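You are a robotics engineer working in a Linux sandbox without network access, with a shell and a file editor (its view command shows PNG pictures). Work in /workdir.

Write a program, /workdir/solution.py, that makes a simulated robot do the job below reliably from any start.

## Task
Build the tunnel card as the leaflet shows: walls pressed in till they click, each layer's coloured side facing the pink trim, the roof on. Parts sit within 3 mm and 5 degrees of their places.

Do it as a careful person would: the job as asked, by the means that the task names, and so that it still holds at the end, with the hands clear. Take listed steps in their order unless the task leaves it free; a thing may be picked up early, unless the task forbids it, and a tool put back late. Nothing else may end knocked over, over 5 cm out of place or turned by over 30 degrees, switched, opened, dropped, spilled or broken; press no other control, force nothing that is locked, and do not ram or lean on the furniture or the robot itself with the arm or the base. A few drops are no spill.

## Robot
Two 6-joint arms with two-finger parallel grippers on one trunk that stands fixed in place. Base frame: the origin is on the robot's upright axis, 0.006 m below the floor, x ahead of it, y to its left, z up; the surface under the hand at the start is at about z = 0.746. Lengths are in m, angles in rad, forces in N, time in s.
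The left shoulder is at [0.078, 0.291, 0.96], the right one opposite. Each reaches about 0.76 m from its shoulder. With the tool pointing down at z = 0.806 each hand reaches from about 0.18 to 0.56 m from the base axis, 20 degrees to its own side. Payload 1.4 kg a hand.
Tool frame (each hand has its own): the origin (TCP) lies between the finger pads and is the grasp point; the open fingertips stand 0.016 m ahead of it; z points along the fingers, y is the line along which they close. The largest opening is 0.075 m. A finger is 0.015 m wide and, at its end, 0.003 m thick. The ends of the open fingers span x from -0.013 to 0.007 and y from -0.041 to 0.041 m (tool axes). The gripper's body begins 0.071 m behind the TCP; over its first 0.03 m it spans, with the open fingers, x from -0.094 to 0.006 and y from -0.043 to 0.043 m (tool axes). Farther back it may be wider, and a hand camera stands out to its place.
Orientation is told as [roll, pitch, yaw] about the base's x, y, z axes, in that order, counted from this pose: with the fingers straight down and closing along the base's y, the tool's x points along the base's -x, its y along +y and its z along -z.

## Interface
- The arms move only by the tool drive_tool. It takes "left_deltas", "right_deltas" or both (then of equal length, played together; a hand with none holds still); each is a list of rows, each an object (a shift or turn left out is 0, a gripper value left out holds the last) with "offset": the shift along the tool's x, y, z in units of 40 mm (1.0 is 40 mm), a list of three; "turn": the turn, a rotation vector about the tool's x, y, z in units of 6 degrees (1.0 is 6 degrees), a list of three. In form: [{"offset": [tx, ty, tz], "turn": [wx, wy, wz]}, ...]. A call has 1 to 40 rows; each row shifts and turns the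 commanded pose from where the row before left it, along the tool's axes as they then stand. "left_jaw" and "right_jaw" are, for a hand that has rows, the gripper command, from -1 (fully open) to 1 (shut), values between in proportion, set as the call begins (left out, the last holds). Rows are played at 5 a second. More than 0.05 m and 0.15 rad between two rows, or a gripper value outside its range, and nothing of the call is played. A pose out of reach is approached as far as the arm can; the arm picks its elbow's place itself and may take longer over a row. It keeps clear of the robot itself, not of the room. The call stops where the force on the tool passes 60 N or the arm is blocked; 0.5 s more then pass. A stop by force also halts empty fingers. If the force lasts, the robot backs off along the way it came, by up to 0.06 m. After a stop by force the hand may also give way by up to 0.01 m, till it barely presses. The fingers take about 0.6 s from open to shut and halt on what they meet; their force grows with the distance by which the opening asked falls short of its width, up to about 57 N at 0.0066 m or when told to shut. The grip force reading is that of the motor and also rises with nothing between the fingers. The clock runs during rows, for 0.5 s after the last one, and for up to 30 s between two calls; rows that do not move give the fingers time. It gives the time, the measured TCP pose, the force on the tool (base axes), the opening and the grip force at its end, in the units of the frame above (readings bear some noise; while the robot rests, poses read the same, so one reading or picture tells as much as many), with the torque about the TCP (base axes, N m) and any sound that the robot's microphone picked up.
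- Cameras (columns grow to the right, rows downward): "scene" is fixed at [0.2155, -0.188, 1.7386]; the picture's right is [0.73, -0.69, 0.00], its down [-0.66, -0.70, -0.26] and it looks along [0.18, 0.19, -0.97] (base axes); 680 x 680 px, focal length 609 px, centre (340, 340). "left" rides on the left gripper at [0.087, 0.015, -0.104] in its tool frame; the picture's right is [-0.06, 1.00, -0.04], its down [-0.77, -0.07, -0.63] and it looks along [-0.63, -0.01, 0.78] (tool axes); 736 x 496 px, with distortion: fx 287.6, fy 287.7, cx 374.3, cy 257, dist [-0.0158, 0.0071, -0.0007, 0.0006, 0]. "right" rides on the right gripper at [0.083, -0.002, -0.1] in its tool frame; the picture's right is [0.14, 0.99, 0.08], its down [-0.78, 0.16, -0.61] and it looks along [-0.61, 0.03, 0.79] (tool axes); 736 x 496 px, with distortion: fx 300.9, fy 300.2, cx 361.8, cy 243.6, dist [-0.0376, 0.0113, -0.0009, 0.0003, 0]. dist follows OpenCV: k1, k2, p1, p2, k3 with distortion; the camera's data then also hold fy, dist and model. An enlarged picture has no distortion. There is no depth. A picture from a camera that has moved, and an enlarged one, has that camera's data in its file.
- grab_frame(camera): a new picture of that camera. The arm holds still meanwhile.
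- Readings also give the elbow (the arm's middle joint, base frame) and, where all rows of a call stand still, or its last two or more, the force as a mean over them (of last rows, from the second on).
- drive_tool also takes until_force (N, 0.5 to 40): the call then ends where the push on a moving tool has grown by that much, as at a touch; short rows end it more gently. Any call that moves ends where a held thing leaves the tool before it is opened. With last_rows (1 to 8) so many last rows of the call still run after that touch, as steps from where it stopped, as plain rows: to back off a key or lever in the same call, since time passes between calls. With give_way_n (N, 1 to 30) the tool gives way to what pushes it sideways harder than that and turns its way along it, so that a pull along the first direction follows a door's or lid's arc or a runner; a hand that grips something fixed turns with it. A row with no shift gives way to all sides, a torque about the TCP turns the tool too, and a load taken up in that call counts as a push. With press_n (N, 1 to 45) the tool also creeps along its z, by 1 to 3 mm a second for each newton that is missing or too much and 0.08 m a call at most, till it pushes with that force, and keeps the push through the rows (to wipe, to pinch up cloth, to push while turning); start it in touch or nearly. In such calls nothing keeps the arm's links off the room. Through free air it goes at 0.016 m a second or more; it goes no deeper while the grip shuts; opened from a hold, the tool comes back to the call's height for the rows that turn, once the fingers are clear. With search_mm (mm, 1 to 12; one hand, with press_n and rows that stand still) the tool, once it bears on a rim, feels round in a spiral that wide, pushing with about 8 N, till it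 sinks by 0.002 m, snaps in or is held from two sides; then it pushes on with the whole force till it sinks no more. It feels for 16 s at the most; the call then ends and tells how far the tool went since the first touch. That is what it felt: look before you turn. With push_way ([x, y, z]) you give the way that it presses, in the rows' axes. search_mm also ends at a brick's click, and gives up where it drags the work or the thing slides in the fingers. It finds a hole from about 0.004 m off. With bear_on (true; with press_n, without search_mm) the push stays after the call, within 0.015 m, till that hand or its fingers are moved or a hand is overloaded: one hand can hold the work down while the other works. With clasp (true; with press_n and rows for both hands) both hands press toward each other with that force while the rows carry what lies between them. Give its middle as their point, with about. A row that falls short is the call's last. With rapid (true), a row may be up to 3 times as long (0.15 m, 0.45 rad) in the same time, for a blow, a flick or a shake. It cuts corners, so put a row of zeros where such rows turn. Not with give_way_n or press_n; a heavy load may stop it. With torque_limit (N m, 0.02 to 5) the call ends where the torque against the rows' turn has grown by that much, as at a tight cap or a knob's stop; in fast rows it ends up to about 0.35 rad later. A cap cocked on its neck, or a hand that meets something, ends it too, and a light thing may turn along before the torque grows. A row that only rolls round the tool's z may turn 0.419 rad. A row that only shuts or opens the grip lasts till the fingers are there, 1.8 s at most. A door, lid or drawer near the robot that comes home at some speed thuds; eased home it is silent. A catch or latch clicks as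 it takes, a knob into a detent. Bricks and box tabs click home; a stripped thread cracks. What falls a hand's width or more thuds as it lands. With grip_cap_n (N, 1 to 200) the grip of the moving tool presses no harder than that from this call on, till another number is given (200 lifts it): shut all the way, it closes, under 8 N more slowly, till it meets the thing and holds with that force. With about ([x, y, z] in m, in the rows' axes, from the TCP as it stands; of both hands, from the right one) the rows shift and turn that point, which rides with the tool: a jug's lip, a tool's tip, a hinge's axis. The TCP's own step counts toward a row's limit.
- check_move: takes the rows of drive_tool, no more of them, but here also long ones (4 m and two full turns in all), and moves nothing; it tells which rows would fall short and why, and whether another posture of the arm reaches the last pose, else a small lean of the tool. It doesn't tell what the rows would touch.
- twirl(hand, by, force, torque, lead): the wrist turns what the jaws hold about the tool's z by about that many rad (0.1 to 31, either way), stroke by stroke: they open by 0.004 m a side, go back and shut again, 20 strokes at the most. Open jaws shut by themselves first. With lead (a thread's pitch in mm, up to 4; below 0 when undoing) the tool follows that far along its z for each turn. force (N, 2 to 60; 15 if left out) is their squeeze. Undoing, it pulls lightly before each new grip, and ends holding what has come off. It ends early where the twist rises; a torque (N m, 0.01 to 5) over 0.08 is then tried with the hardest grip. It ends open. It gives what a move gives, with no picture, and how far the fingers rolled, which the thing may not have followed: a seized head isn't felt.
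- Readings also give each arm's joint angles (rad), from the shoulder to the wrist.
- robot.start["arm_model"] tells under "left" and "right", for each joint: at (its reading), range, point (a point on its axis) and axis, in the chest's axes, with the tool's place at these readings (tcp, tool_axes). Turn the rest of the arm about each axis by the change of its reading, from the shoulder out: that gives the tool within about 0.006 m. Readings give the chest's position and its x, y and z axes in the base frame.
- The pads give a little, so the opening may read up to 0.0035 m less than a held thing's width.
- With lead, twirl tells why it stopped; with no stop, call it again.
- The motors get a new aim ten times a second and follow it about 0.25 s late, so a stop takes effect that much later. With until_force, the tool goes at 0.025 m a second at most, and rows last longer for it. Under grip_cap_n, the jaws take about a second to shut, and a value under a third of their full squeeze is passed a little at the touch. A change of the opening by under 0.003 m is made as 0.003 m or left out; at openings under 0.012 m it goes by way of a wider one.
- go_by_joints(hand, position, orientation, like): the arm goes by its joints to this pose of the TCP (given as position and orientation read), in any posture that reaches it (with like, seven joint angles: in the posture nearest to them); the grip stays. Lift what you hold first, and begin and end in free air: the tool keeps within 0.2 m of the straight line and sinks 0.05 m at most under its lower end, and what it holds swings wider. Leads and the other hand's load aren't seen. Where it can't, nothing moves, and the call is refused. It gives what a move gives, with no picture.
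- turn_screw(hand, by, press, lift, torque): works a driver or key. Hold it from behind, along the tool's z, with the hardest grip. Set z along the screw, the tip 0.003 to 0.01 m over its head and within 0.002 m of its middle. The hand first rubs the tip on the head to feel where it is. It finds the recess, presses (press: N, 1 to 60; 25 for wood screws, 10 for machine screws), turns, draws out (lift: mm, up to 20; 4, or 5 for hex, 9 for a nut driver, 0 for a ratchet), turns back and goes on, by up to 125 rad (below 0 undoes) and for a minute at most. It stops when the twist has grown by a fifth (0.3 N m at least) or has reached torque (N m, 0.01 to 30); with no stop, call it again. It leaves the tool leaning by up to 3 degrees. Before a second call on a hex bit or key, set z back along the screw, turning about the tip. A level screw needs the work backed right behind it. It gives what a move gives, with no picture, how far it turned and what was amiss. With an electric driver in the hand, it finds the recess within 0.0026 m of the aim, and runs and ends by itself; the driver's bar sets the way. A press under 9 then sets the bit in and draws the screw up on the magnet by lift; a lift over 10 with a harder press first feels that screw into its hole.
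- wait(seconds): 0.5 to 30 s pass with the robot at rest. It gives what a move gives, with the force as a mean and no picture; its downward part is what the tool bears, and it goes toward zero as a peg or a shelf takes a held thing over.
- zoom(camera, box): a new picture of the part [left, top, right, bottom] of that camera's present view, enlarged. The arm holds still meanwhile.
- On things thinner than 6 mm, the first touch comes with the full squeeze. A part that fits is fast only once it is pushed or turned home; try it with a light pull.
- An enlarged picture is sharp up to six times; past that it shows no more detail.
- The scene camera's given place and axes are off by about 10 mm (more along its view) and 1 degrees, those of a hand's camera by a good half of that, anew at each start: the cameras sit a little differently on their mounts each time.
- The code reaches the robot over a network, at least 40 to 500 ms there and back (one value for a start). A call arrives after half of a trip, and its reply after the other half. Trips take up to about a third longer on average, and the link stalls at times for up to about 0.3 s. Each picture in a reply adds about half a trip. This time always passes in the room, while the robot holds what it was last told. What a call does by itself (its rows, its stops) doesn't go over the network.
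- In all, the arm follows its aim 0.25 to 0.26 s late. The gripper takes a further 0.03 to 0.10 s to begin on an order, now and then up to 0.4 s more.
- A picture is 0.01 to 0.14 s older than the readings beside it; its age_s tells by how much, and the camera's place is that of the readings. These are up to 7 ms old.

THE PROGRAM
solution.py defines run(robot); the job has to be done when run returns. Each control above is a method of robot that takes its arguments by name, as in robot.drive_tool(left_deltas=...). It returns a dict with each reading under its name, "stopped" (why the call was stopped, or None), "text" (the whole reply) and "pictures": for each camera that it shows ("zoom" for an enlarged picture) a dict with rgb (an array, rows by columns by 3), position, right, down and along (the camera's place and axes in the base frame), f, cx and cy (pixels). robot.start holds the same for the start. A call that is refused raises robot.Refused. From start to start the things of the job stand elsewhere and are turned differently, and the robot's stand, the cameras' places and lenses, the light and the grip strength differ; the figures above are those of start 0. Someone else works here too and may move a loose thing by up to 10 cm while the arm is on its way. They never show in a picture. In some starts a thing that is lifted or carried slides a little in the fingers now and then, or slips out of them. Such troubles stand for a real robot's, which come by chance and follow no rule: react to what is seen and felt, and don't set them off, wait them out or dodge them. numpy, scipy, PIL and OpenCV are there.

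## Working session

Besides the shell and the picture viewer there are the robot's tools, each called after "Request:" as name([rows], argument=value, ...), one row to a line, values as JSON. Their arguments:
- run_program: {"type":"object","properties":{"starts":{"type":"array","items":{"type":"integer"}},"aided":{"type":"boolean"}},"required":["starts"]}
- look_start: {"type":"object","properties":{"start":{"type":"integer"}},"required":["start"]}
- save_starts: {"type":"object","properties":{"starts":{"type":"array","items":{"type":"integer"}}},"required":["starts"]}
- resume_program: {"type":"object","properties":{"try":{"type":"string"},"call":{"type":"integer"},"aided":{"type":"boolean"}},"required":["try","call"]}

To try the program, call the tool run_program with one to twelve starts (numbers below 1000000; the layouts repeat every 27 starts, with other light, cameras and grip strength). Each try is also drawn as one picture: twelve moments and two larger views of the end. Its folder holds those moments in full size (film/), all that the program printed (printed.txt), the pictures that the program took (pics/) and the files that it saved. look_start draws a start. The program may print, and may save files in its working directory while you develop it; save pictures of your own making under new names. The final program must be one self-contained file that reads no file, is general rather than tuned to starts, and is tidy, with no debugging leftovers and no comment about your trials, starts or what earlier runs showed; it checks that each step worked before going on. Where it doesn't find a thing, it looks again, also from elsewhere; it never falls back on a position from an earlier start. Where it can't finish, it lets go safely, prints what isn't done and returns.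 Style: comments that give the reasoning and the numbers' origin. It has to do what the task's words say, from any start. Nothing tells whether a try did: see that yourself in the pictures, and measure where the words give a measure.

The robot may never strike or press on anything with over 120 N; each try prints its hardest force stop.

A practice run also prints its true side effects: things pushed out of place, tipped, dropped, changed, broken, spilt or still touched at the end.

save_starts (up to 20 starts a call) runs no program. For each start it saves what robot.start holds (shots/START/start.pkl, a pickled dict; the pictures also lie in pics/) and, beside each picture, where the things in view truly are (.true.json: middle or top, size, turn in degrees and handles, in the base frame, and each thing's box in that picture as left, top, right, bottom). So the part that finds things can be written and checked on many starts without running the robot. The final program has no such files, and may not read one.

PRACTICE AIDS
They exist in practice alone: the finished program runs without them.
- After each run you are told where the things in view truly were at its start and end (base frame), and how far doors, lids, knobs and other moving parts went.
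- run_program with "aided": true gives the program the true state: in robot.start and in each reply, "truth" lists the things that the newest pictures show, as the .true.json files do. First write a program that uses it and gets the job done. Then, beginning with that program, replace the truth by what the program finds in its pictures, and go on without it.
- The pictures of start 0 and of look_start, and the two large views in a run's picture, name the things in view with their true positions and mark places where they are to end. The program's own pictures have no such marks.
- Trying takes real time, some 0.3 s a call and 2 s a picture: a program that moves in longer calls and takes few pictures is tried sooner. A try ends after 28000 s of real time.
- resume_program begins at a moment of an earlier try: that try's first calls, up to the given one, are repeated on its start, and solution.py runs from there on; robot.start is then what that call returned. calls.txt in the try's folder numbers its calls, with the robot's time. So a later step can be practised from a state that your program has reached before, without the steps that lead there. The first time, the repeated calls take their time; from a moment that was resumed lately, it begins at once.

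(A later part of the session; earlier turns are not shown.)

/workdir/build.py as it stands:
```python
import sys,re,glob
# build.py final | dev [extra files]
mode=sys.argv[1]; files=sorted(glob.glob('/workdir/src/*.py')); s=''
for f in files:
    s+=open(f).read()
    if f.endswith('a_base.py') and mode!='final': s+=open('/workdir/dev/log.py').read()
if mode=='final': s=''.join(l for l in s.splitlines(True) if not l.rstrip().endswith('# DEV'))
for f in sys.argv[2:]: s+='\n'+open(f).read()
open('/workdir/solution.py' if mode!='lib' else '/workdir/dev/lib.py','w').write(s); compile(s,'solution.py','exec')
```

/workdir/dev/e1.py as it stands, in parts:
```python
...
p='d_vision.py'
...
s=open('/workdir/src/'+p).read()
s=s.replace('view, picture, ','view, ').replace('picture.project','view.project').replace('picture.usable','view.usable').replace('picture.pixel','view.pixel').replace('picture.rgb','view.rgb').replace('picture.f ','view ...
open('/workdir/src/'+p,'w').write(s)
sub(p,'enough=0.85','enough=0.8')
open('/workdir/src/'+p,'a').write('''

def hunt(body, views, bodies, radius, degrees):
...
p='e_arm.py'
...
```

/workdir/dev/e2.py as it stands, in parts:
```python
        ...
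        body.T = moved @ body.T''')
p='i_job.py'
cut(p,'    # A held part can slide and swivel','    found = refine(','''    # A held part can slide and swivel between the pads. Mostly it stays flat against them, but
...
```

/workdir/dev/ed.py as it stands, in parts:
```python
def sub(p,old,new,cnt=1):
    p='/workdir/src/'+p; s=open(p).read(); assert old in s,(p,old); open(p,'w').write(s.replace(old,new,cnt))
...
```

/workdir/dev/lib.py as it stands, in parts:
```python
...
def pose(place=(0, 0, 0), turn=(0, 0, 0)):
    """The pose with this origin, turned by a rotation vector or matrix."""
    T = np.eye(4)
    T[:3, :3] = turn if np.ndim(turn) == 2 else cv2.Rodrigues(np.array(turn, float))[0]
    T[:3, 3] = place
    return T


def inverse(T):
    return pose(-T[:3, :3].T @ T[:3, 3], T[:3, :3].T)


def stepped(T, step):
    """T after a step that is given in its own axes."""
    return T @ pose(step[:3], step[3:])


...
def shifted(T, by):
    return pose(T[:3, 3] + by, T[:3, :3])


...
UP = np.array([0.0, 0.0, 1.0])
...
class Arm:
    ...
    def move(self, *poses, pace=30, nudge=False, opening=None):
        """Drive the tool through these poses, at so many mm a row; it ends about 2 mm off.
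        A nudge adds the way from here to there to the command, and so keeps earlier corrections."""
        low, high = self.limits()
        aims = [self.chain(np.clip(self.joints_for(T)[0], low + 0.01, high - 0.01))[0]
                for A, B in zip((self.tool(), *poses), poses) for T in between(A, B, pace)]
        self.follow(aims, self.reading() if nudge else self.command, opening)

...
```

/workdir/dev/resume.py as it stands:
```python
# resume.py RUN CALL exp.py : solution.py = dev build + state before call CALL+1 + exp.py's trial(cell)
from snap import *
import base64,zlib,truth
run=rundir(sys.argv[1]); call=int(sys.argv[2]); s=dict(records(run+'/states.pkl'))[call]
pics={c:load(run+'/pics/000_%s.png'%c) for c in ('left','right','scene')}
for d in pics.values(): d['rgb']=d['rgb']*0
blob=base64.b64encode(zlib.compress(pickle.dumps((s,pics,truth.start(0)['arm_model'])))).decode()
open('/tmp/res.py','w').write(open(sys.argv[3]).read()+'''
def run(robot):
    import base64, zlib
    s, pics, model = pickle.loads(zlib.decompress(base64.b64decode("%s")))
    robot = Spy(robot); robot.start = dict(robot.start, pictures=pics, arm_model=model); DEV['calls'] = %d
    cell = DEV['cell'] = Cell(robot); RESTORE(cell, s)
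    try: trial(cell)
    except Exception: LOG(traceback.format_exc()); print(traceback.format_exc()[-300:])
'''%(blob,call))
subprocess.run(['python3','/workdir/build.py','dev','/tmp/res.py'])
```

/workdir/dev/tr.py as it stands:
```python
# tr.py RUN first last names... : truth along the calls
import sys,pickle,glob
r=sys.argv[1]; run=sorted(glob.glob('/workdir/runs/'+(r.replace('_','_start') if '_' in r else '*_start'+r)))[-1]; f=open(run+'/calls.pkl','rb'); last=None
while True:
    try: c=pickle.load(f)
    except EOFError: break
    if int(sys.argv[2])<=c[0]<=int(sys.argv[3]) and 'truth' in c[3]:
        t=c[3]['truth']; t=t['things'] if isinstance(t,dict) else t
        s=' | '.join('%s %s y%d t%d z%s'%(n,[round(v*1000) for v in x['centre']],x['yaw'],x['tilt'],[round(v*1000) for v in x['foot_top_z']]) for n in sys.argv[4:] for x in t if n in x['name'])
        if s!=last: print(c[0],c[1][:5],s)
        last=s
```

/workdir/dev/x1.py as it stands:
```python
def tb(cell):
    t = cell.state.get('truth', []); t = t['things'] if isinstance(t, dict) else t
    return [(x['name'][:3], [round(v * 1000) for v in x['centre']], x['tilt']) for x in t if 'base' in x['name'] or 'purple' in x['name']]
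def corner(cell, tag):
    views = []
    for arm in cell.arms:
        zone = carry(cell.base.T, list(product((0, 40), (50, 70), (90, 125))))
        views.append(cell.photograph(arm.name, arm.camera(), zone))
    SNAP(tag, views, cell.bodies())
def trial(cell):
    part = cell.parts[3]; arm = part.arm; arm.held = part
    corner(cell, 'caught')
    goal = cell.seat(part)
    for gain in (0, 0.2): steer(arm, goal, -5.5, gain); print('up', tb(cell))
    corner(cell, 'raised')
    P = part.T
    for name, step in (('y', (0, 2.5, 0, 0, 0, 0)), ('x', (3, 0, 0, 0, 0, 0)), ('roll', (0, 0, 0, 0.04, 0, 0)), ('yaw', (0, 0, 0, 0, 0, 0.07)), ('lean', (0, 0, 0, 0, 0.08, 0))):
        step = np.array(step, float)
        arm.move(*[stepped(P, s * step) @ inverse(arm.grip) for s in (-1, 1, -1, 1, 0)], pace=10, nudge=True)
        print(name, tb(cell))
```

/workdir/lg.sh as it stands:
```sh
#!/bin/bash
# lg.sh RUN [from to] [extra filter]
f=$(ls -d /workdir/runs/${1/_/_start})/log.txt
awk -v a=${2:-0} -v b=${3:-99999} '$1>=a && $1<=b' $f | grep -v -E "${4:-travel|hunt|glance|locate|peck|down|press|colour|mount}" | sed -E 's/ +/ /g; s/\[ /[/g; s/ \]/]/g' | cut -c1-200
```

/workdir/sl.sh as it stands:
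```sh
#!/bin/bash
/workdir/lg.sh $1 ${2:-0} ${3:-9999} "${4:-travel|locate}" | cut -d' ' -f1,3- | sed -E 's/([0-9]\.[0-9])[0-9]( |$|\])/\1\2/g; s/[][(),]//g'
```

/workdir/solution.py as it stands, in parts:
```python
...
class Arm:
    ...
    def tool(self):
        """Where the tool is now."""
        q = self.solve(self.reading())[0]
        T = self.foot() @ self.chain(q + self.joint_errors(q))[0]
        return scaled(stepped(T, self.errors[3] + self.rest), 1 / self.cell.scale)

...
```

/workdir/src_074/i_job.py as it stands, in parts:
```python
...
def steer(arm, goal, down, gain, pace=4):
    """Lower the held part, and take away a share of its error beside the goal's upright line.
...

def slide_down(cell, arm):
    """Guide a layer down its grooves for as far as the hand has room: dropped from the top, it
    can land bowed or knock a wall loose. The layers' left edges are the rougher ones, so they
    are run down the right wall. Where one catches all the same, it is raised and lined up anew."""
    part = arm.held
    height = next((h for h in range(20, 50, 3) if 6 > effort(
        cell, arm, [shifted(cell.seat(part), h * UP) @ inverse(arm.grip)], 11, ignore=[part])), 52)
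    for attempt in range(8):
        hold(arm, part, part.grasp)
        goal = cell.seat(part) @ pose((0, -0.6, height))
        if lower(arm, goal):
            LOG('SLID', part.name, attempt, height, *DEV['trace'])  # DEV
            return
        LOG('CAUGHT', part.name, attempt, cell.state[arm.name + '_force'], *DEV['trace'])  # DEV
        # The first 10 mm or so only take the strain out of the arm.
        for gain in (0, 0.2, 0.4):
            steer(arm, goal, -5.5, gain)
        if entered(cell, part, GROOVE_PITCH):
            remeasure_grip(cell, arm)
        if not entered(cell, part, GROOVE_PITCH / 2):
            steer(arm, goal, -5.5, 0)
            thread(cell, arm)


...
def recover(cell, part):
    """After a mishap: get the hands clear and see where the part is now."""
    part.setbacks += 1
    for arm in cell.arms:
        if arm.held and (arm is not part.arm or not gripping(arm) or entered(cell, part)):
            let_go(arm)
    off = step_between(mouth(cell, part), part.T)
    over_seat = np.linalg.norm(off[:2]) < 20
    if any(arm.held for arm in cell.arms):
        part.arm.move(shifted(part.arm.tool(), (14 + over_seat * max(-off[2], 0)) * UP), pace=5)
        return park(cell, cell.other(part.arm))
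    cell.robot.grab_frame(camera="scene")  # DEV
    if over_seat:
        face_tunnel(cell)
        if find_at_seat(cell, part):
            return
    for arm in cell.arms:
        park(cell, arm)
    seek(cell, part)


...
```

View /workdir/m.png

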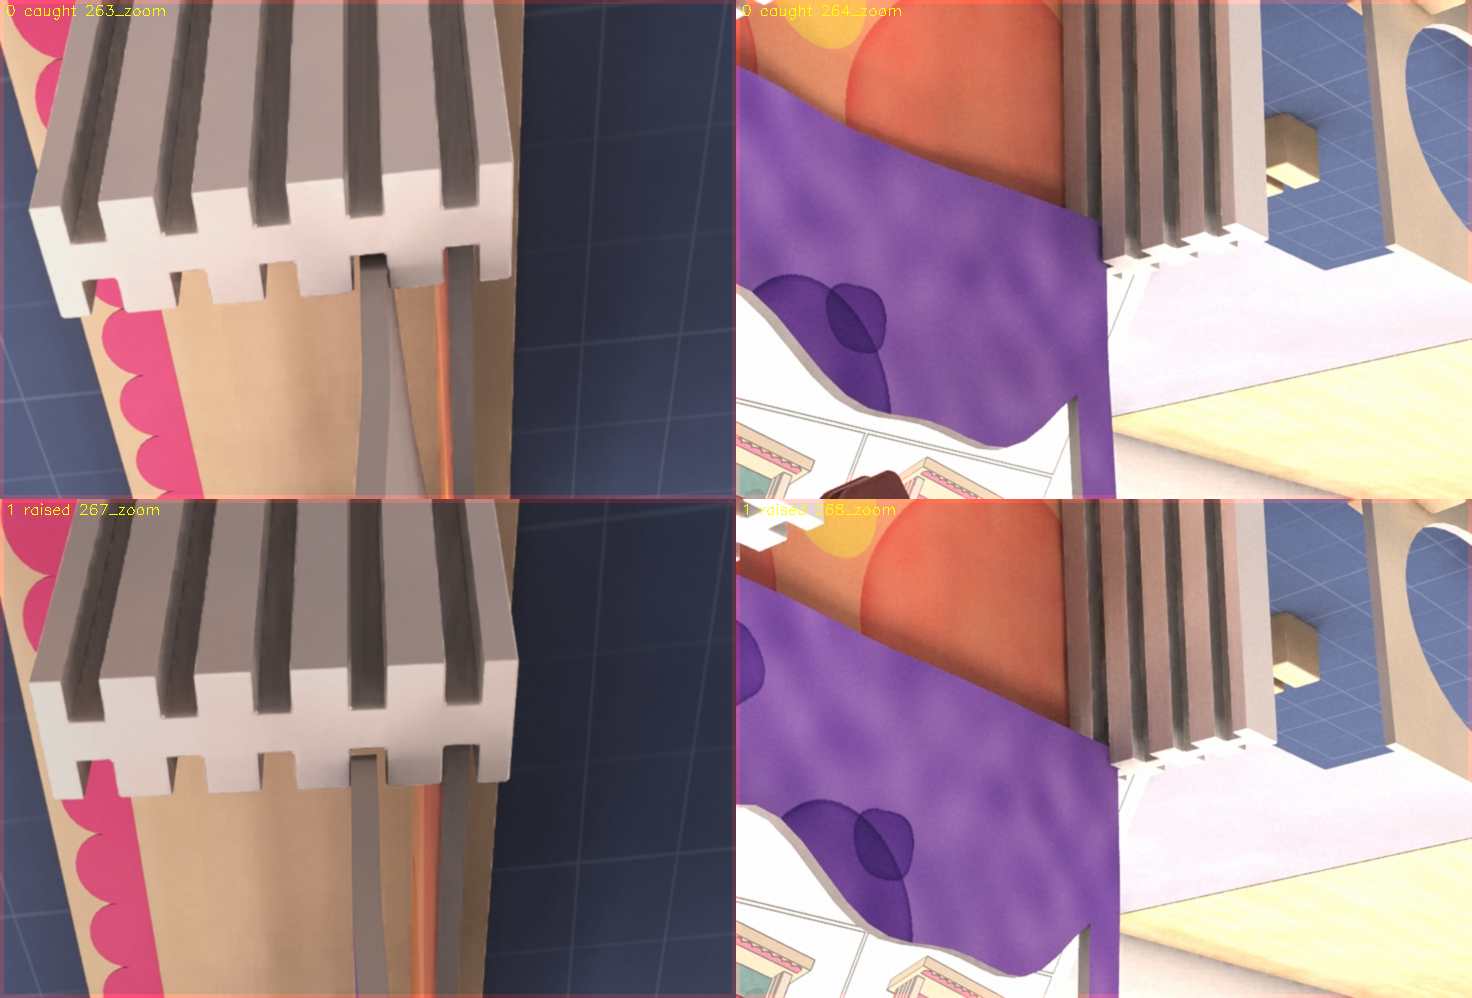

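```bash
cd /workdir/dev && cat > x2.py <<'EOF'
def tb(cell):
    t = cell.state.get('truth', []); t = t['things'] if isinstance(t, dict) else t
    return [([round(v * 1000) for v in x['centre']], x['tilt']) for x in t if 'base' in x['name'] or NAME in x['name']]
def trial(cell):
    part = [p for p in cell.parts if NAME in p.name][0]; arm = part.arm; arm.held = part
    step = np.array(STEP, float)
    for i in range(4):
        P = part.T
        arm.move(*[shifted(stepped(P, s * step), z * UP) @ inverse(arm.grip) for s, z in ((0, 3), (-1, 4), (1, 5), (0, 5.5))], pace=10, nudge=True)
        print(tb(cell))
EOF
(echo "NAME='purple'; STEP=(0,0,0,0.03,0,0)"; cat x2.py) > x1.py; OMP_NUM_THREADS=1 python3 resume.py 074_136 262 x1.py
```

```text
(no output)
```

Request:
resume_program(try="runs/074_start136", call=262, aided=true)

```text
start 136: the program ran to its end; ended at 390 s after 4 calls; force stops 0; side effects: tunnel hill is still touched; picture: runs/076_start136/film.png
truly, at the start (base frame, m): orange sky layer middle [0.352, -0.17, 0.783], turned -92.0 degrees; purple hill layer middle [0.526, 0.189, 0.776], turned -92.0 degrees; teal tree layer middle [0.358, 0.195, 0.778], turned -92.0 degrees; pink tulip layer middle [0.432, -0.173, 0.782], turned -92.0 degrees; cream window layer middle [0.438, 0.192, 0.784], turned -92.0 degrees; tunnel card roof middle [0.505, -0.21, 0.754], turned 113.0 degrees; white grooved wall middle [0.454, 0.286, 0.791], turned 77.0 degrees; white grooved wall middle [0.384, -0.292, 0.791], turned 88.0 degrees; beech feed block middle [0.391, 0.826, 0.757], turned -79.0 degrees
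truly, at the end (base frame, m): orange sky layer middle [0.461, 0.0, 0.795], turned -94.0 degrees; purple hill layer middle [0.45, 0.001, 0.887], turned -92.0 degrees; teal tree layer middle [0.358, 0.195, 0.778], turned -92.0 degrees; pink tulip layer middle [0.432, -0.173, 0.782], turned -92.0 degrees; cream window layer middle [0.438, 0.192, 0.784], turned -92.0 degrees; tunnel card roof middle [0.505, -0.21, 0.754], turned 113.0 degrees; white grooved wall middle [0.447, 0.062, 0.794], turned 85.0 degrees; white grooved wall middle [0.437, -0.058, 0.794], turned 86.0 degrees; tunnel card base middle [0.434, 0.003, 0.746], turned -95.0 degrees; blue project board middle [0.433, 0.01, 0.745], turned -92.0 degrees; tunnel card leaflet middle [0.717, 0.082, 0.865], turned -93.0 degrees
[([453, 3, 873], 6), ([436, 4, 746], 0)]
[([452, 2, 875], 2), ([435, 3, 746], 0)]
[([450, 1, 881], 0), ([434, 3, 746], 0)]
[([450, 1, 887], 0), ([434, 3, 746], 0)]
```

```bash
cd /workdir/dev && (echo "NAME='purple'; STEP=(0,0,0,0,0,0.06)"; cat x2.py) > x1.py; OMP_NUM_THREADS=1 python3 resume.py 074_136 262 x1.py
```

```text
(no output)
```

Request:
resume_program(try="runs/074_start136", call=262, aided=true)

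```text
start 136: the program ran to its end; ended at 394 s after 4 calls; force stops 0; side effects: tunnel hill is still touched; picture: runs/077_start136/film.png
truly, at the start (base frame, m): orange sky layer middle [0.352, -0.17, 0.783], turned -92.0 degrees; purple hill layer middle [0.526, 0.189, 0.776], turned -92.0 degrees; teal tree layer middle [0.358, 0.195, 0.778], turned -92.0 degrees; pink tulip layer middle [0.432, -0.173, 0.782], turned -92.0 degrees; cream window layer middle [0.438, 0.192, 0.784], turned -92.0 degrees; tunnel card roof middle [0.505, -0.21, 0.754], turned 113.0 degrees; white grooved wall middle [0.454, 0.286, 0.791], turned 77.0 degrees; white grooved wall middle [0.384, -0.292, 0.791], turned 88.0 degrees; beech feed block middle [0.391, 0.826, 0.757], turned -79.0 degrees
truly, at the end (base frame, m): orange sky layer middle [0.462, -0.003, 0.803], turned -95.0 degrees; purple hill layer middle [0.451, 0.004, 0.889], turned -92.0 degrees; teal tree layer middle [0.358, 0.195, 0.778], turned -92.0 degrees; pink tulip layer middle [0.432, -0.173, 0.782], turned -92.0 degrees; cream window layer middle [0.438, 0.192, 0.784], turned -92.0 degrees; tunnel card roof middle [0.505, -0.21, 0.754], turned 113.0 degrees; white grooved wall middle [0.45, 0.058, 0.796], turned 84.0 degrees; white grooved wall middle [0.438, -0.061, 0.81], turned 84.0 degrees; tunnel card base middle [0.435, -0.006, 0.755], turned -96.0 degrees; blue project board middle [0.433, 0.01, 0.745], turned -92.0 degrees; tunnel card leaflet middle [0.717, 0.082, 0.865], turned -93.0 degrees
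[([452, 3, 873], 0), ([436, 4, 746], 0)]
[([450, 4, 878], 0), ([434, 2, 748], 2)]
[([448, 4, 884], 1), ([433, -2, 752], 5)]
[([451, 4, 889], 1), ([435, -6, 755], 7)]
```

```bash
cd /workdir/dev && (echo "NAME='purple'; STEP=(3,0,0,0,0,0)"; cat x2.py) > x1.py; OMP_NUM_THREADS=1 python3 resume.py 074_136 262 x1.py; python3 tr.py 070_124 404 420 pink base; python3 tr.py 070_124 462 472 pink base
```

```text
404 drive pink [460, -169, 902] y-96 t1 z[853, 952] | base [462, -170, 763] y-96 t0 z[757, 769]
407 drive pink [460, -169, 900] y-96 t0 z[850, 949] | base [462, -170, 763] y-96 t0 z[757, 769]
408 drive pink [463, -170, 898] y-97 t18 z[848, 948] | base [462, -170, 763] y-96 t0 z[757, 769]
409 drive pink [460, -169, 899] y-96 t6 z[850, 949] | base [462, -170, 763] y-96 t0 z[757, 769]
412 drive pink [463, -169, 909] y-96 t1 z[859, 959] | base [465, -163, 769] y-98 t4 z[757, 780]
414 drive pink [464, -169, 935] y-98 t0 z[885, 984] | base [465, -141, 786] y-100 t16 z[757, 814]
415 drive pink [463, -169, 935] y-98 t2 z[885, 984] | base [465, -141, 786] y-100 t16 z[757, 814]
418 drive pink [464, -170, 946] y-98 t0 z[896, 996] | base [465, -129, 794] y-98 t22 z[757, 832]
419 drive pink [463, -170, 946] y-98 t1 z[896, 996] | base [466, -128, 794] y-99 t22 z[757, 831]
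420 drive pink [465, -167, 935] y-98 t1 z[886, 985] | base [471, -136, 786] y-99 t17 z[757, 814]
462 zoom pink [468, -144, 902] y-101 t0 z[852, 951] | base [469, -145, 763] y-101 t0 z[757, 769]
463 drive pink [468, -145, 901] y-101 t4 z[851, 950] | base [469, -145, 763] y-101 t0 z[757, 769]
464 drive pink [466, -145, 899] y-102 t16 z[850, 949] | base [469, -145, 763] y-101 t0 z[757, 769]
465 drive pink [469, -146, 901] y-101 t0 z[851, 951] | base [471, -147, 763] y-102 t0 z[757, 770]
466 zoom pink [469, -146, 901] y-101 t1 z[851, 951] | base [471, -147, 763] y-102 t0 z[757, 770]
468 drive pink [468, -146, 912] y-101 t2 z[862, 961] | base [473, -140, 769] y-103 t5 z[757, 781]
469 drive pink [468, -146, 912] y-101 t2 z[862, 962] | base [473, -140, 769] y-103 t5 z[757, 782]
470 drive pink [471, -146, 936] y-103 t2 z[887, 986] | base [479, -117, 785] y-108 t17 z[757, 813]
471 drive pink [471, -146, 936] y-103 t2 z[886, 986] | base [479, -117, 785] y-108 t17 z[757, 813]
```

Request:
resume_program(try="runs/074_start136", call=262, aided=true)

```text
start 136: the program ran to its end; ended at 390 s after 4 calls; force stops 0; side effects: tunnel hill is still touched; picture: runs/078_start136/film.png
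truly, at the start (base frame, m): orange sky layer middle [0.352, -0.17, 0.783], turned -92.0 degrees; purple hill layer middle [0.526, 0.189, 0.776], turned -92.0 degrees; teal tree layer middle [0.358, 0.195, 0.778], turned -92.0 degrees; pink tulip layer middle [0.432, -0.173, 0.782], turned -92.0 degrees; cream window layer middle [0.438, 0.192, 0.784], turned -92.0 degrees; tunnel card roof middle [0.505, -0.21, 0.754], turned 113.0 degrees; white grooved wall middle [0.454, 0.286, 0.791], turned 77.0 degrees; white grooved wall middle [0.384, -0.292, 0.791], turned 88.0 degrees; beech feed block middle [0.391, 0.826, 0.757], turned -79.0 degrees
truly, at the end (base frame, m): orange sky layer middle [0.463, -0.003, 0.802], turned -94.0 degrees; purple hill layer middle [0.452, 0.003, 0.887], turned -92.0 degrees; teal tree layer middle [0.358, 0.195, 0.778], turned -92.0 degrees; pink tulip layer middle [0.432, -0.173, 0.782], turned -92.0 degrees; cream window layer middle [0.438, 0.192, 0.784], turned -92.0 degrees; tunnel card roof middle [0.505, -0.21, 0.754], turned 113.0 degrees; white grooved wall middle [0.449, 0.058, 0.796], turned 86.0 degrees; white grooved wall middle [0.44, -0.062, 0.808], turned 86.0 degrees; tunnel card base middle [0.436, -0.006, 0.753], turned -94.0 degrees; blue project board middle [0.433, 0.01, 0.745], turned -92.0 degrees; tunnel card leaflet middle [0.717, 0.082, 0.865], turned -93.0 degrees
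[([452, 3, 873], 1), ([436, 4, 746], 0)]
[([453, 3, 876], 2), ([437, 2, 747], 1)]
[([452, 3, 882], 1), ([436, -2, 750], 4)]
[([452, 3, 887], 0), ([436, -6, 753], 6)]
```

```bash
cd /workdir/dev && (echo "NAME='pink'; STEP=(0,0,0,0.03,0,0)"; cat x2.py) > x1.py; OMP_NUM_THREADS=1 python3 resume.py 070_124 408 x1.py
```

```text
(no output)
```

Request:
resume_program(try="runs/070_start124", call=408, aided=true)

```text
start 124: the program ran to its end; ended at 757 s after 4 calls; force stops 0; side effects: tunnel tulip is still touched; picture: runs/079_start124/film.png
truly, at the start (base frame, m): orange sky layer middle [0.435, -0.304, 0.802], turned -95.0 degrees; purple hill layer middle [0.631, 0.058, 0.794], turned -95.0 degrees; teal tree layer middle [0.459, 0.072, 0.797], turned -95.0 degrees; pink tulip layer middle [0.517, -0.31, 0.8], turned -95.0 degrees; cream window layer middle [0.541, 0.065, 0.802], turned -95.0 degrees; tunnel card roof middle [0.602, -0.372, 0.771], turned 105.0 degrees; white grooved wall middle [0.572, 0.187, 0.809], turned 85.0 degrees; white grooved wall middle [0.463, -0.43, 0.809], turned 85.0 degrees; beech feed block middle [0.492, 0.633, 0.776], turned -114.0 degrees
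truly, at the end (base frame, m): orange sky layer middle [0.489, -0.173, 0.813], turned -97.0 degrees; purple hill layer middle [0.48, -0.172, 0.806], turned -96.0 degrees; teal tree layer middle [0.47, -0.171, 0.809], turned -96.0 degrees; pink tulip layer middle [0.462, -0.171, 0.917], turned -96.0 degrees; cream window layer middle [0.51, 0.072, 0.802], turned -92.0 degrees; tunnel card roof middle [0.593, -0.361, 0.771], turned 108.0 degrees; white grooved wall middle [0.477, -0.109, 0.813], turned 83.0 degrees; white grooved wall middle [0.463, -0.233, 0.813], turned 84.0 degrees; tunnel card base middle [0.462, -0.17, 0.763], turned -96.0 degrees; blue project board middle [0.506, -0.116, 0.762], turned -92.0 degrees; tunnel card leaflet middle [0.799, -0.208, 0.882], turned -96.0 degrees
[([461, -170, 901], 0), ([462, -170, 763], 0)]
[([461, -170, 907], 1), ([462, -170, 763], 0)]
[([461, -171, 912], 1), ([462, -170, 763], 0)]
[([462, -171, 917], 0), ([462, -170, 763], 0)]
```

```bash
cd /workdir/dev && OMP_NUM_THREADS=1 python3 resume.py 070_124 464 x1.py
```

```text
(no output)
```

Request:
resume_program(try="runs/070_start124", call=464, aided=true)

```text
start 124: the program ran to its end; ended at 861 s after 4 calls; force stops 0; side effects: tunnel tulip is still touched; picture: runs/080_start124/film.png
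truly, at the start (base frame, m): orange sky layer middle [0.435, -0.304, 0.802], turned -95.0 degrees; purple hill layer middle [0.631, 0.058, 0.794], turned -95.0 degrees; teal tree layer middle [0.459, 0.072, 0.797], turned -95.0 degrees; pink tulip layer middle [0.517, -0.31, 0.8], turned -95.0 degrees; cream window layer middle [0.541, 0.065, 0.802], turned -95.0 degrees; tunnel card roof middle [0.602, -0.372, 0.771], turned 105.0 degrees; white grooved wall middle [0.572, 0.187, 0.809], turned 85.0 degrees; white grooved wall middle [0.463, -0.43, 0.809], turned 85.0 degrees; beech feed block middle [0.492, 0.633, 0.776], turned -114.0 degrees
truly, at the end (base frame, m): orange sky layer middle [0.496, -0.151, 0.813], turned -101.0 degrees; purple hill layer middle [0.487, -0.148, 0.806], turned -101.0 degrees; teal tree layer middle [0.477, -0.147, 0.809], turned -101.0 degrees; pink tulip layer middle [0.469, -0.147, 0.919], turned -102.0 degrees; cream window layer middle [0.51, 0.072, 0.802], turned -92.0 degrees; tunnel card roof middle [0.593, -0.361, 0.771], turned 108.0 degrees; white grooved wall middle [0.489, -0.086, 0.813], turned 79.0 degrees; white grooved wall middle [0.465, -0.208, 0.813], turned 79.0 degrees; tunnel card base middle [0.469, -0.145, 0.763], turned -101.0 degrees; blue project board middle [0.506, -0.116, 0.762], turned -92.0 degrees; tunnel card leaflet middle [0.799, -0.208, 0.882], turned -96.0 degrees
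[([468, -146, 903], 0), ([469, -145, 763], 0)]
[([469, -147, 909], 1), ([469, -145, 763], 0)]
[([468, -147, 914], 0), ([469, -145, 763], 0)]
[([469, -147, 919], 1), ([469, -145, 763], 0)]
```

```bash
cd /workdir/dev && cat > e.py <<'EOF'
from ed import *
sub('i_job.py','''def slide_down(''','''def rock_up(arm, strokes):
    """Raise a layer that has caught. A corner can be wedged so tightly that the light tunnel
    would come up with it; rocking the layer within its plane works that loose."""
    for _ in range(strokes):
        arm.move(*(shifted(arm.held.T @ pose(turn=(roll, 0, 0)), rise * UP) @ inverse(arm.grip)
                   for roll, rise in ((0, 3), (-0.03, 4), (0.03, 5), (0, 5.5))), pace=10, nudge=True)


def slide_down(''')
sub('i_job.py','''        # The first 10 mm or so only take the strain out of the arm.
        for gain in (0, 0.2, 0.4):
            steer(arm, goal, -5.5, gain)
''','''        rock_up(arm, 3)     # the first two strokes do little but take the strain out of the arm
''')
sub('i_job.py','''            steer(arm, goal, -5.5, 0)
''','''            rock_up(arm, 1)
''')
EOF
python3 e.py; cd ..; python3 build.py dev; grep -H -E "not in the fingers|held thing|thud" runs/*/log.txt | cut -c1-170 | head -40; ls runs | wc -l
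```

```text
runs/014_start16/log.txt:66 112s   TEXT ['heard: thud', 'stopped in row 25 (right hand): the held thing left the tool; the commanded pose is now the measured one'] stoppe
runs/014_start16/log.txt:66 112s TROUBLE the right arm was stopped in row 25 (right hand): the held thing left the tool; the commanded pose is now the measured one
runs/026_start0/log.txt:    raise Trouble(f"the {arm.held.name} is not in the fingers")
runs/026_start0/log.txt:<run_path>.Trouble: the teal layer is not in the fingers
runs/039_start43/log.txt:155 233s   TEXT ['heard: thud, thud, thud'] None
runs/055_start107/log.txt:298 420s   TEXT ['stopped in row 6 (right hand): the held thing left the tool; the commanded pose is now the measured one'] stopped in row 6 (ri
runs/055_start107/log.txt:298 420s TROUBLE the right arm was stopped in row 6 (right hand): the held thing left the tool; the commanded pose is now the measured one
runs/065_start125/log.txt:79 138s   TEXT ['stopped in row 9 (right hand): the held thing left the tool; the commanded pose is now the measured one'] stopped in row 9 (rig
runs/065_start125/log.txt:79 138s TROUBLE the right arm was stopped in row 9 (right hand): the held thing left the tool; the commanded pose is now the measured one
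177
```

```bash
cd /workdir; grep -c rock_up solution.py; ./sl.sh 055_107 290 330 "locate|hunt|peck" | cut -c1-150 | head -40; python3 dev/tr.py 055_107 294 304 pink cream teal| cut -c1-200; echo; ./sl.sh 039_43 145 160 "locate|hunt|peck" | cut -c1-150; echo; python3 dev/tr.py 014_16 62 70 wall | cut -c1-200;  python3 dev/tr.py 065_125 76 84 wall | cut -c1-200
```

```text
3
290 glance right 0.891 0.0 -0.5 0.1 -0.0 0.0 0.0 0.944
292 scan 1. 0.9 0.5 0.4 0.4 0.4 0.3 0.4 0.4 0.4 0.4 0.4 0.4
292 BOW cream layer -0.272 0.923
292 PLACED cream layer 1 0.0 0.0 -0. 0. -0. 0.0 base -0.4 1.6 -0.0
292 plan roof 9.6 right 0 -40 13|t40 to90
292 travel left 24 0 -224.5 265.1 252.9
293 travel right 24 0 73.0 -279.4 74.2
295 glance right 0.829 1.4 0.2 0.0 -0.1 0.0 0.0 0.944
297 closed 54.8 -0.0 -1.3 -0.3 -0.1 -0.1 -0.1
298 TEXT 'stopped in row 6 right hand: the held thing left the tool; the commanded pose is now the measured one' stopped in row 6 right hand: the held
298 TROUBLE the right arm was stopped in row 6 right hand: the held thing left the tool; the commanded pose is now the measured one
301 travel left 24 0 -224.5 265.0 252.9
302 travel right 24 0 -269.6 -366.0 247.0
303 travel right 24 0 -0.8 -234.8 215.2
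305 glance right 0.889 -0.6 -1.5 -1.9 -0.0 -0.0 0.1 0.945
305 travel right 24 0 -3.9 -182.2 209.9
307 glance right 0.799 -0.0 -0.0 -1.8 0.1 0.1 -0.1 0.945
307 travel right 24 0 22.5 -314.6 209.9
309 glance right 0.919 3.2 -0.4 0.5 0.0 0.0 0.0 0.945
309 travel left 24 0 -224.5 264.5 252.9
310 travel right 24 0 -53.5 -315. 81.
312 glance right 0.897 -0.8 1.1 2.1 -0.1 0.1 -0.2 0.945
316 closed 31.3 -0.3 0.6 0.1 0.0 -0.1 0.2
317 draw 5.8 1.0 0.8 0.1 -1.2 0.3 9.0 1.3 1.7 31.3
318 draw 16.2 1.2 0.4 0.1 -1.3 1.0 8.4 2.3 -0.4 31.3
319 draw 23.0 1.2 0.6 0.1 -1.4 1.3 8.6 1.4 0.4 31.3
320 draw 31.0 0.9 0.5 0.0 -1.3 1.7 8.2 2.4 0.5 31.3
321 draw 35.8 0.6 0.8 0.0 -1.0 1.7 3.7 0.1 0.0 31.3
322 draw 36.1 0.5 0.7 0.0 -0.5 1.5 -0.9 0.6 -1.1 31.3
325 travel left 24 0 -220.3 252.0 252.9
326 travel right 24 0 -231.1 -378.5 244.2
327 travel left 24 0 -140.5 142.3 266.4
329 glance left 0.896 9.5 0.1 -2.6 -0.0 -0.5 0.3 0.945
329 travel left 24 0 -67.3 193.8 241.8
294 drive pink [499, 81, 806] y-84 t0 z[759, 854] | cream [490, 81, 808] y-83 t0 z[759, 858] | teal [510, 83, 803] y-84 t0 z[752, 854]

150 closed 3.7 0.5 -0.5 -0.6 -0.1 -0.0 -0.1
152 TROUBLE no free way for the right arm
153 travel left 24 0 -281.5 397.3 234.4
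154 travel right 12 2 19. -43.4 217.5
155 TEXT 'heard: thud thud thud' None
155 travel left 24 0 -36.7 77.6 227.4
157 wide left 0.124 0.2 0.1 -0.4 0.4 -0.4 0.7 0.993
157 wide left 0.617 62.7 35.2 54.4 5.7 -0.8 -9.4 0.993
157 by parts 0.1 0.1 0.1 0.1 0.1 0.1 0.1 0.2
157 wide left 0.2 5.5 18.3 6.1 3.6 0.3 -6.0 0.993
157 travel left 24 0 -60.5 124.8 241.6
159 wide left 0.0 0.3 0.1 0.0 0.3 -0.3 0.7 0.993
159 glance left 0.6 7.7 16.6 44.3 1.5 1.6 -2.1 0.993
160 wide right 0.061 0.3 -0.3 -0.5 0.3 0.1 0.0 0.993
160 wide right 0.3 -102.4 7.9 -114.3 -9.4 -7.0 -6.7 0.993
160 by parts 0.0 0.0 0.0 0.1 0.1 0.1 0.1 0.1
160 wide right 0.126 -0.3 -1.9 -8.3 2.2 -0.2 0.9 0.993
160 TROUBLE the base is not to be seen

62 drive wall [543, -62, 813] y85 t0 z[761, 865] | wall [463, -430, 809] y85 t0 z[757, 861]
64 drive wall [543, -62, 813] y85 t0 z[761, 865] | wall [463, -431, 809] y85 t0 z[757, 861]
65 drive wall [543, -62, 813] y85 t0 z[761, 865] | wall [463, -430, 830] y85 t0 z[778, 883]
66 drive wall [543, -62, 813] y85 t0 z[761, 865] | wall [505, -181, 821] y84 t0 z[769, 873]
76 drive wall [426, 52, 796] y87 t0 z[747, 845] | wall [361, -299, 792] y87 t0 z[743, 842]
78 drive wall [426, 52, 796] y87 t0 z[747, 845] | wall [361, -299, 808] y87 t1 z[758, 857]
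79 drive wall [426, 52, 796] y87 t0 z[747, 845] | wall [366, -351, 754] y-89 t106 z[735, 773]
```

```bash
cd /workdir && echo "distinct starts with a full pipeline:"; grep -l "IN cream" runs/*/log.txt | sed 's/.*start//; s/\/.*//' | sort -un | wc -l; echo "first-watch slides >2.5mm by part:"; python3 - <<'EOF'
import glob,collections
n=collections.Counter(); s=collections.defaultdict(list); seen=set()
for f in sorted(glob.glob('/workdir/runs/*/log.txt')):
    st=f.split('start')[1].split('/')[0]; want=None
    for l in open(f):
        w=l.replace('[',' ').replace(']',' ').split()
        if len(w)>4 and w[2]=='plan': want=w[3]
        if len(w)>4 and w[2]=='watch' and w[3]==want and 'slid' in w:
            want=None
            if (st,w[3]) in seen: continue
            seen.add((st,w[3])); i=w.index('slid')
            try: v=[float(x) for x in w[i+1:i+7]]
            except ValueError: continue
            n[w[3]]+=1
            if v[2]<-2.5: s[w[3]].append((st,round(v[2])))
for k in n: print(k,n[k],s[k])
EOF
```

```text
distinct starts with a full pipeline:
69
first-watch slides >2.5mm by part:
left 91 [('10', -9), ('12', -5), ('19', -4), ('107', -6), ('92', -11), ('95', -4), ('97', -6), ('114', -3), ('115', -4), ('117', -6), ('121', -6), ('127', -7), ('129', -5), ('139', -8)]
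right 87 [('18', -6), ('12', -4), ('15', -4), ('17', -5), ('43', -6), ('101', -3), ('108', -5), ('120', -7), ('127', -6), ('130', -8), ('142', -5)]
orange 81 []
purple 80 [('97', -3)]
teal 75 []
pink 71 []
cream 70 []
roof 69 [('1', -4), ('26', -5), ('74', -7), ('103', -5), ('97', -3), ('108', -6), ('114', -16), ('122', -5), ('124', -4)]
```

```bash
cd /workdir/dev && cat > e.py <<'EOF'
from ed import *
sub('i_job.py','''        part.arm.move(shifted(part.arm.tool(), (14 + over_seat * max(-off[2], 0)) * UP), pace=5)
''','''        rock_up(part.arm, 3 + over_seat * int(max(-off[2], 0) / 5))
''')
EOF
python3 e.py; cd ..; python3 build.py dev; grep -c rock_up solution.py
```

```text
4
```

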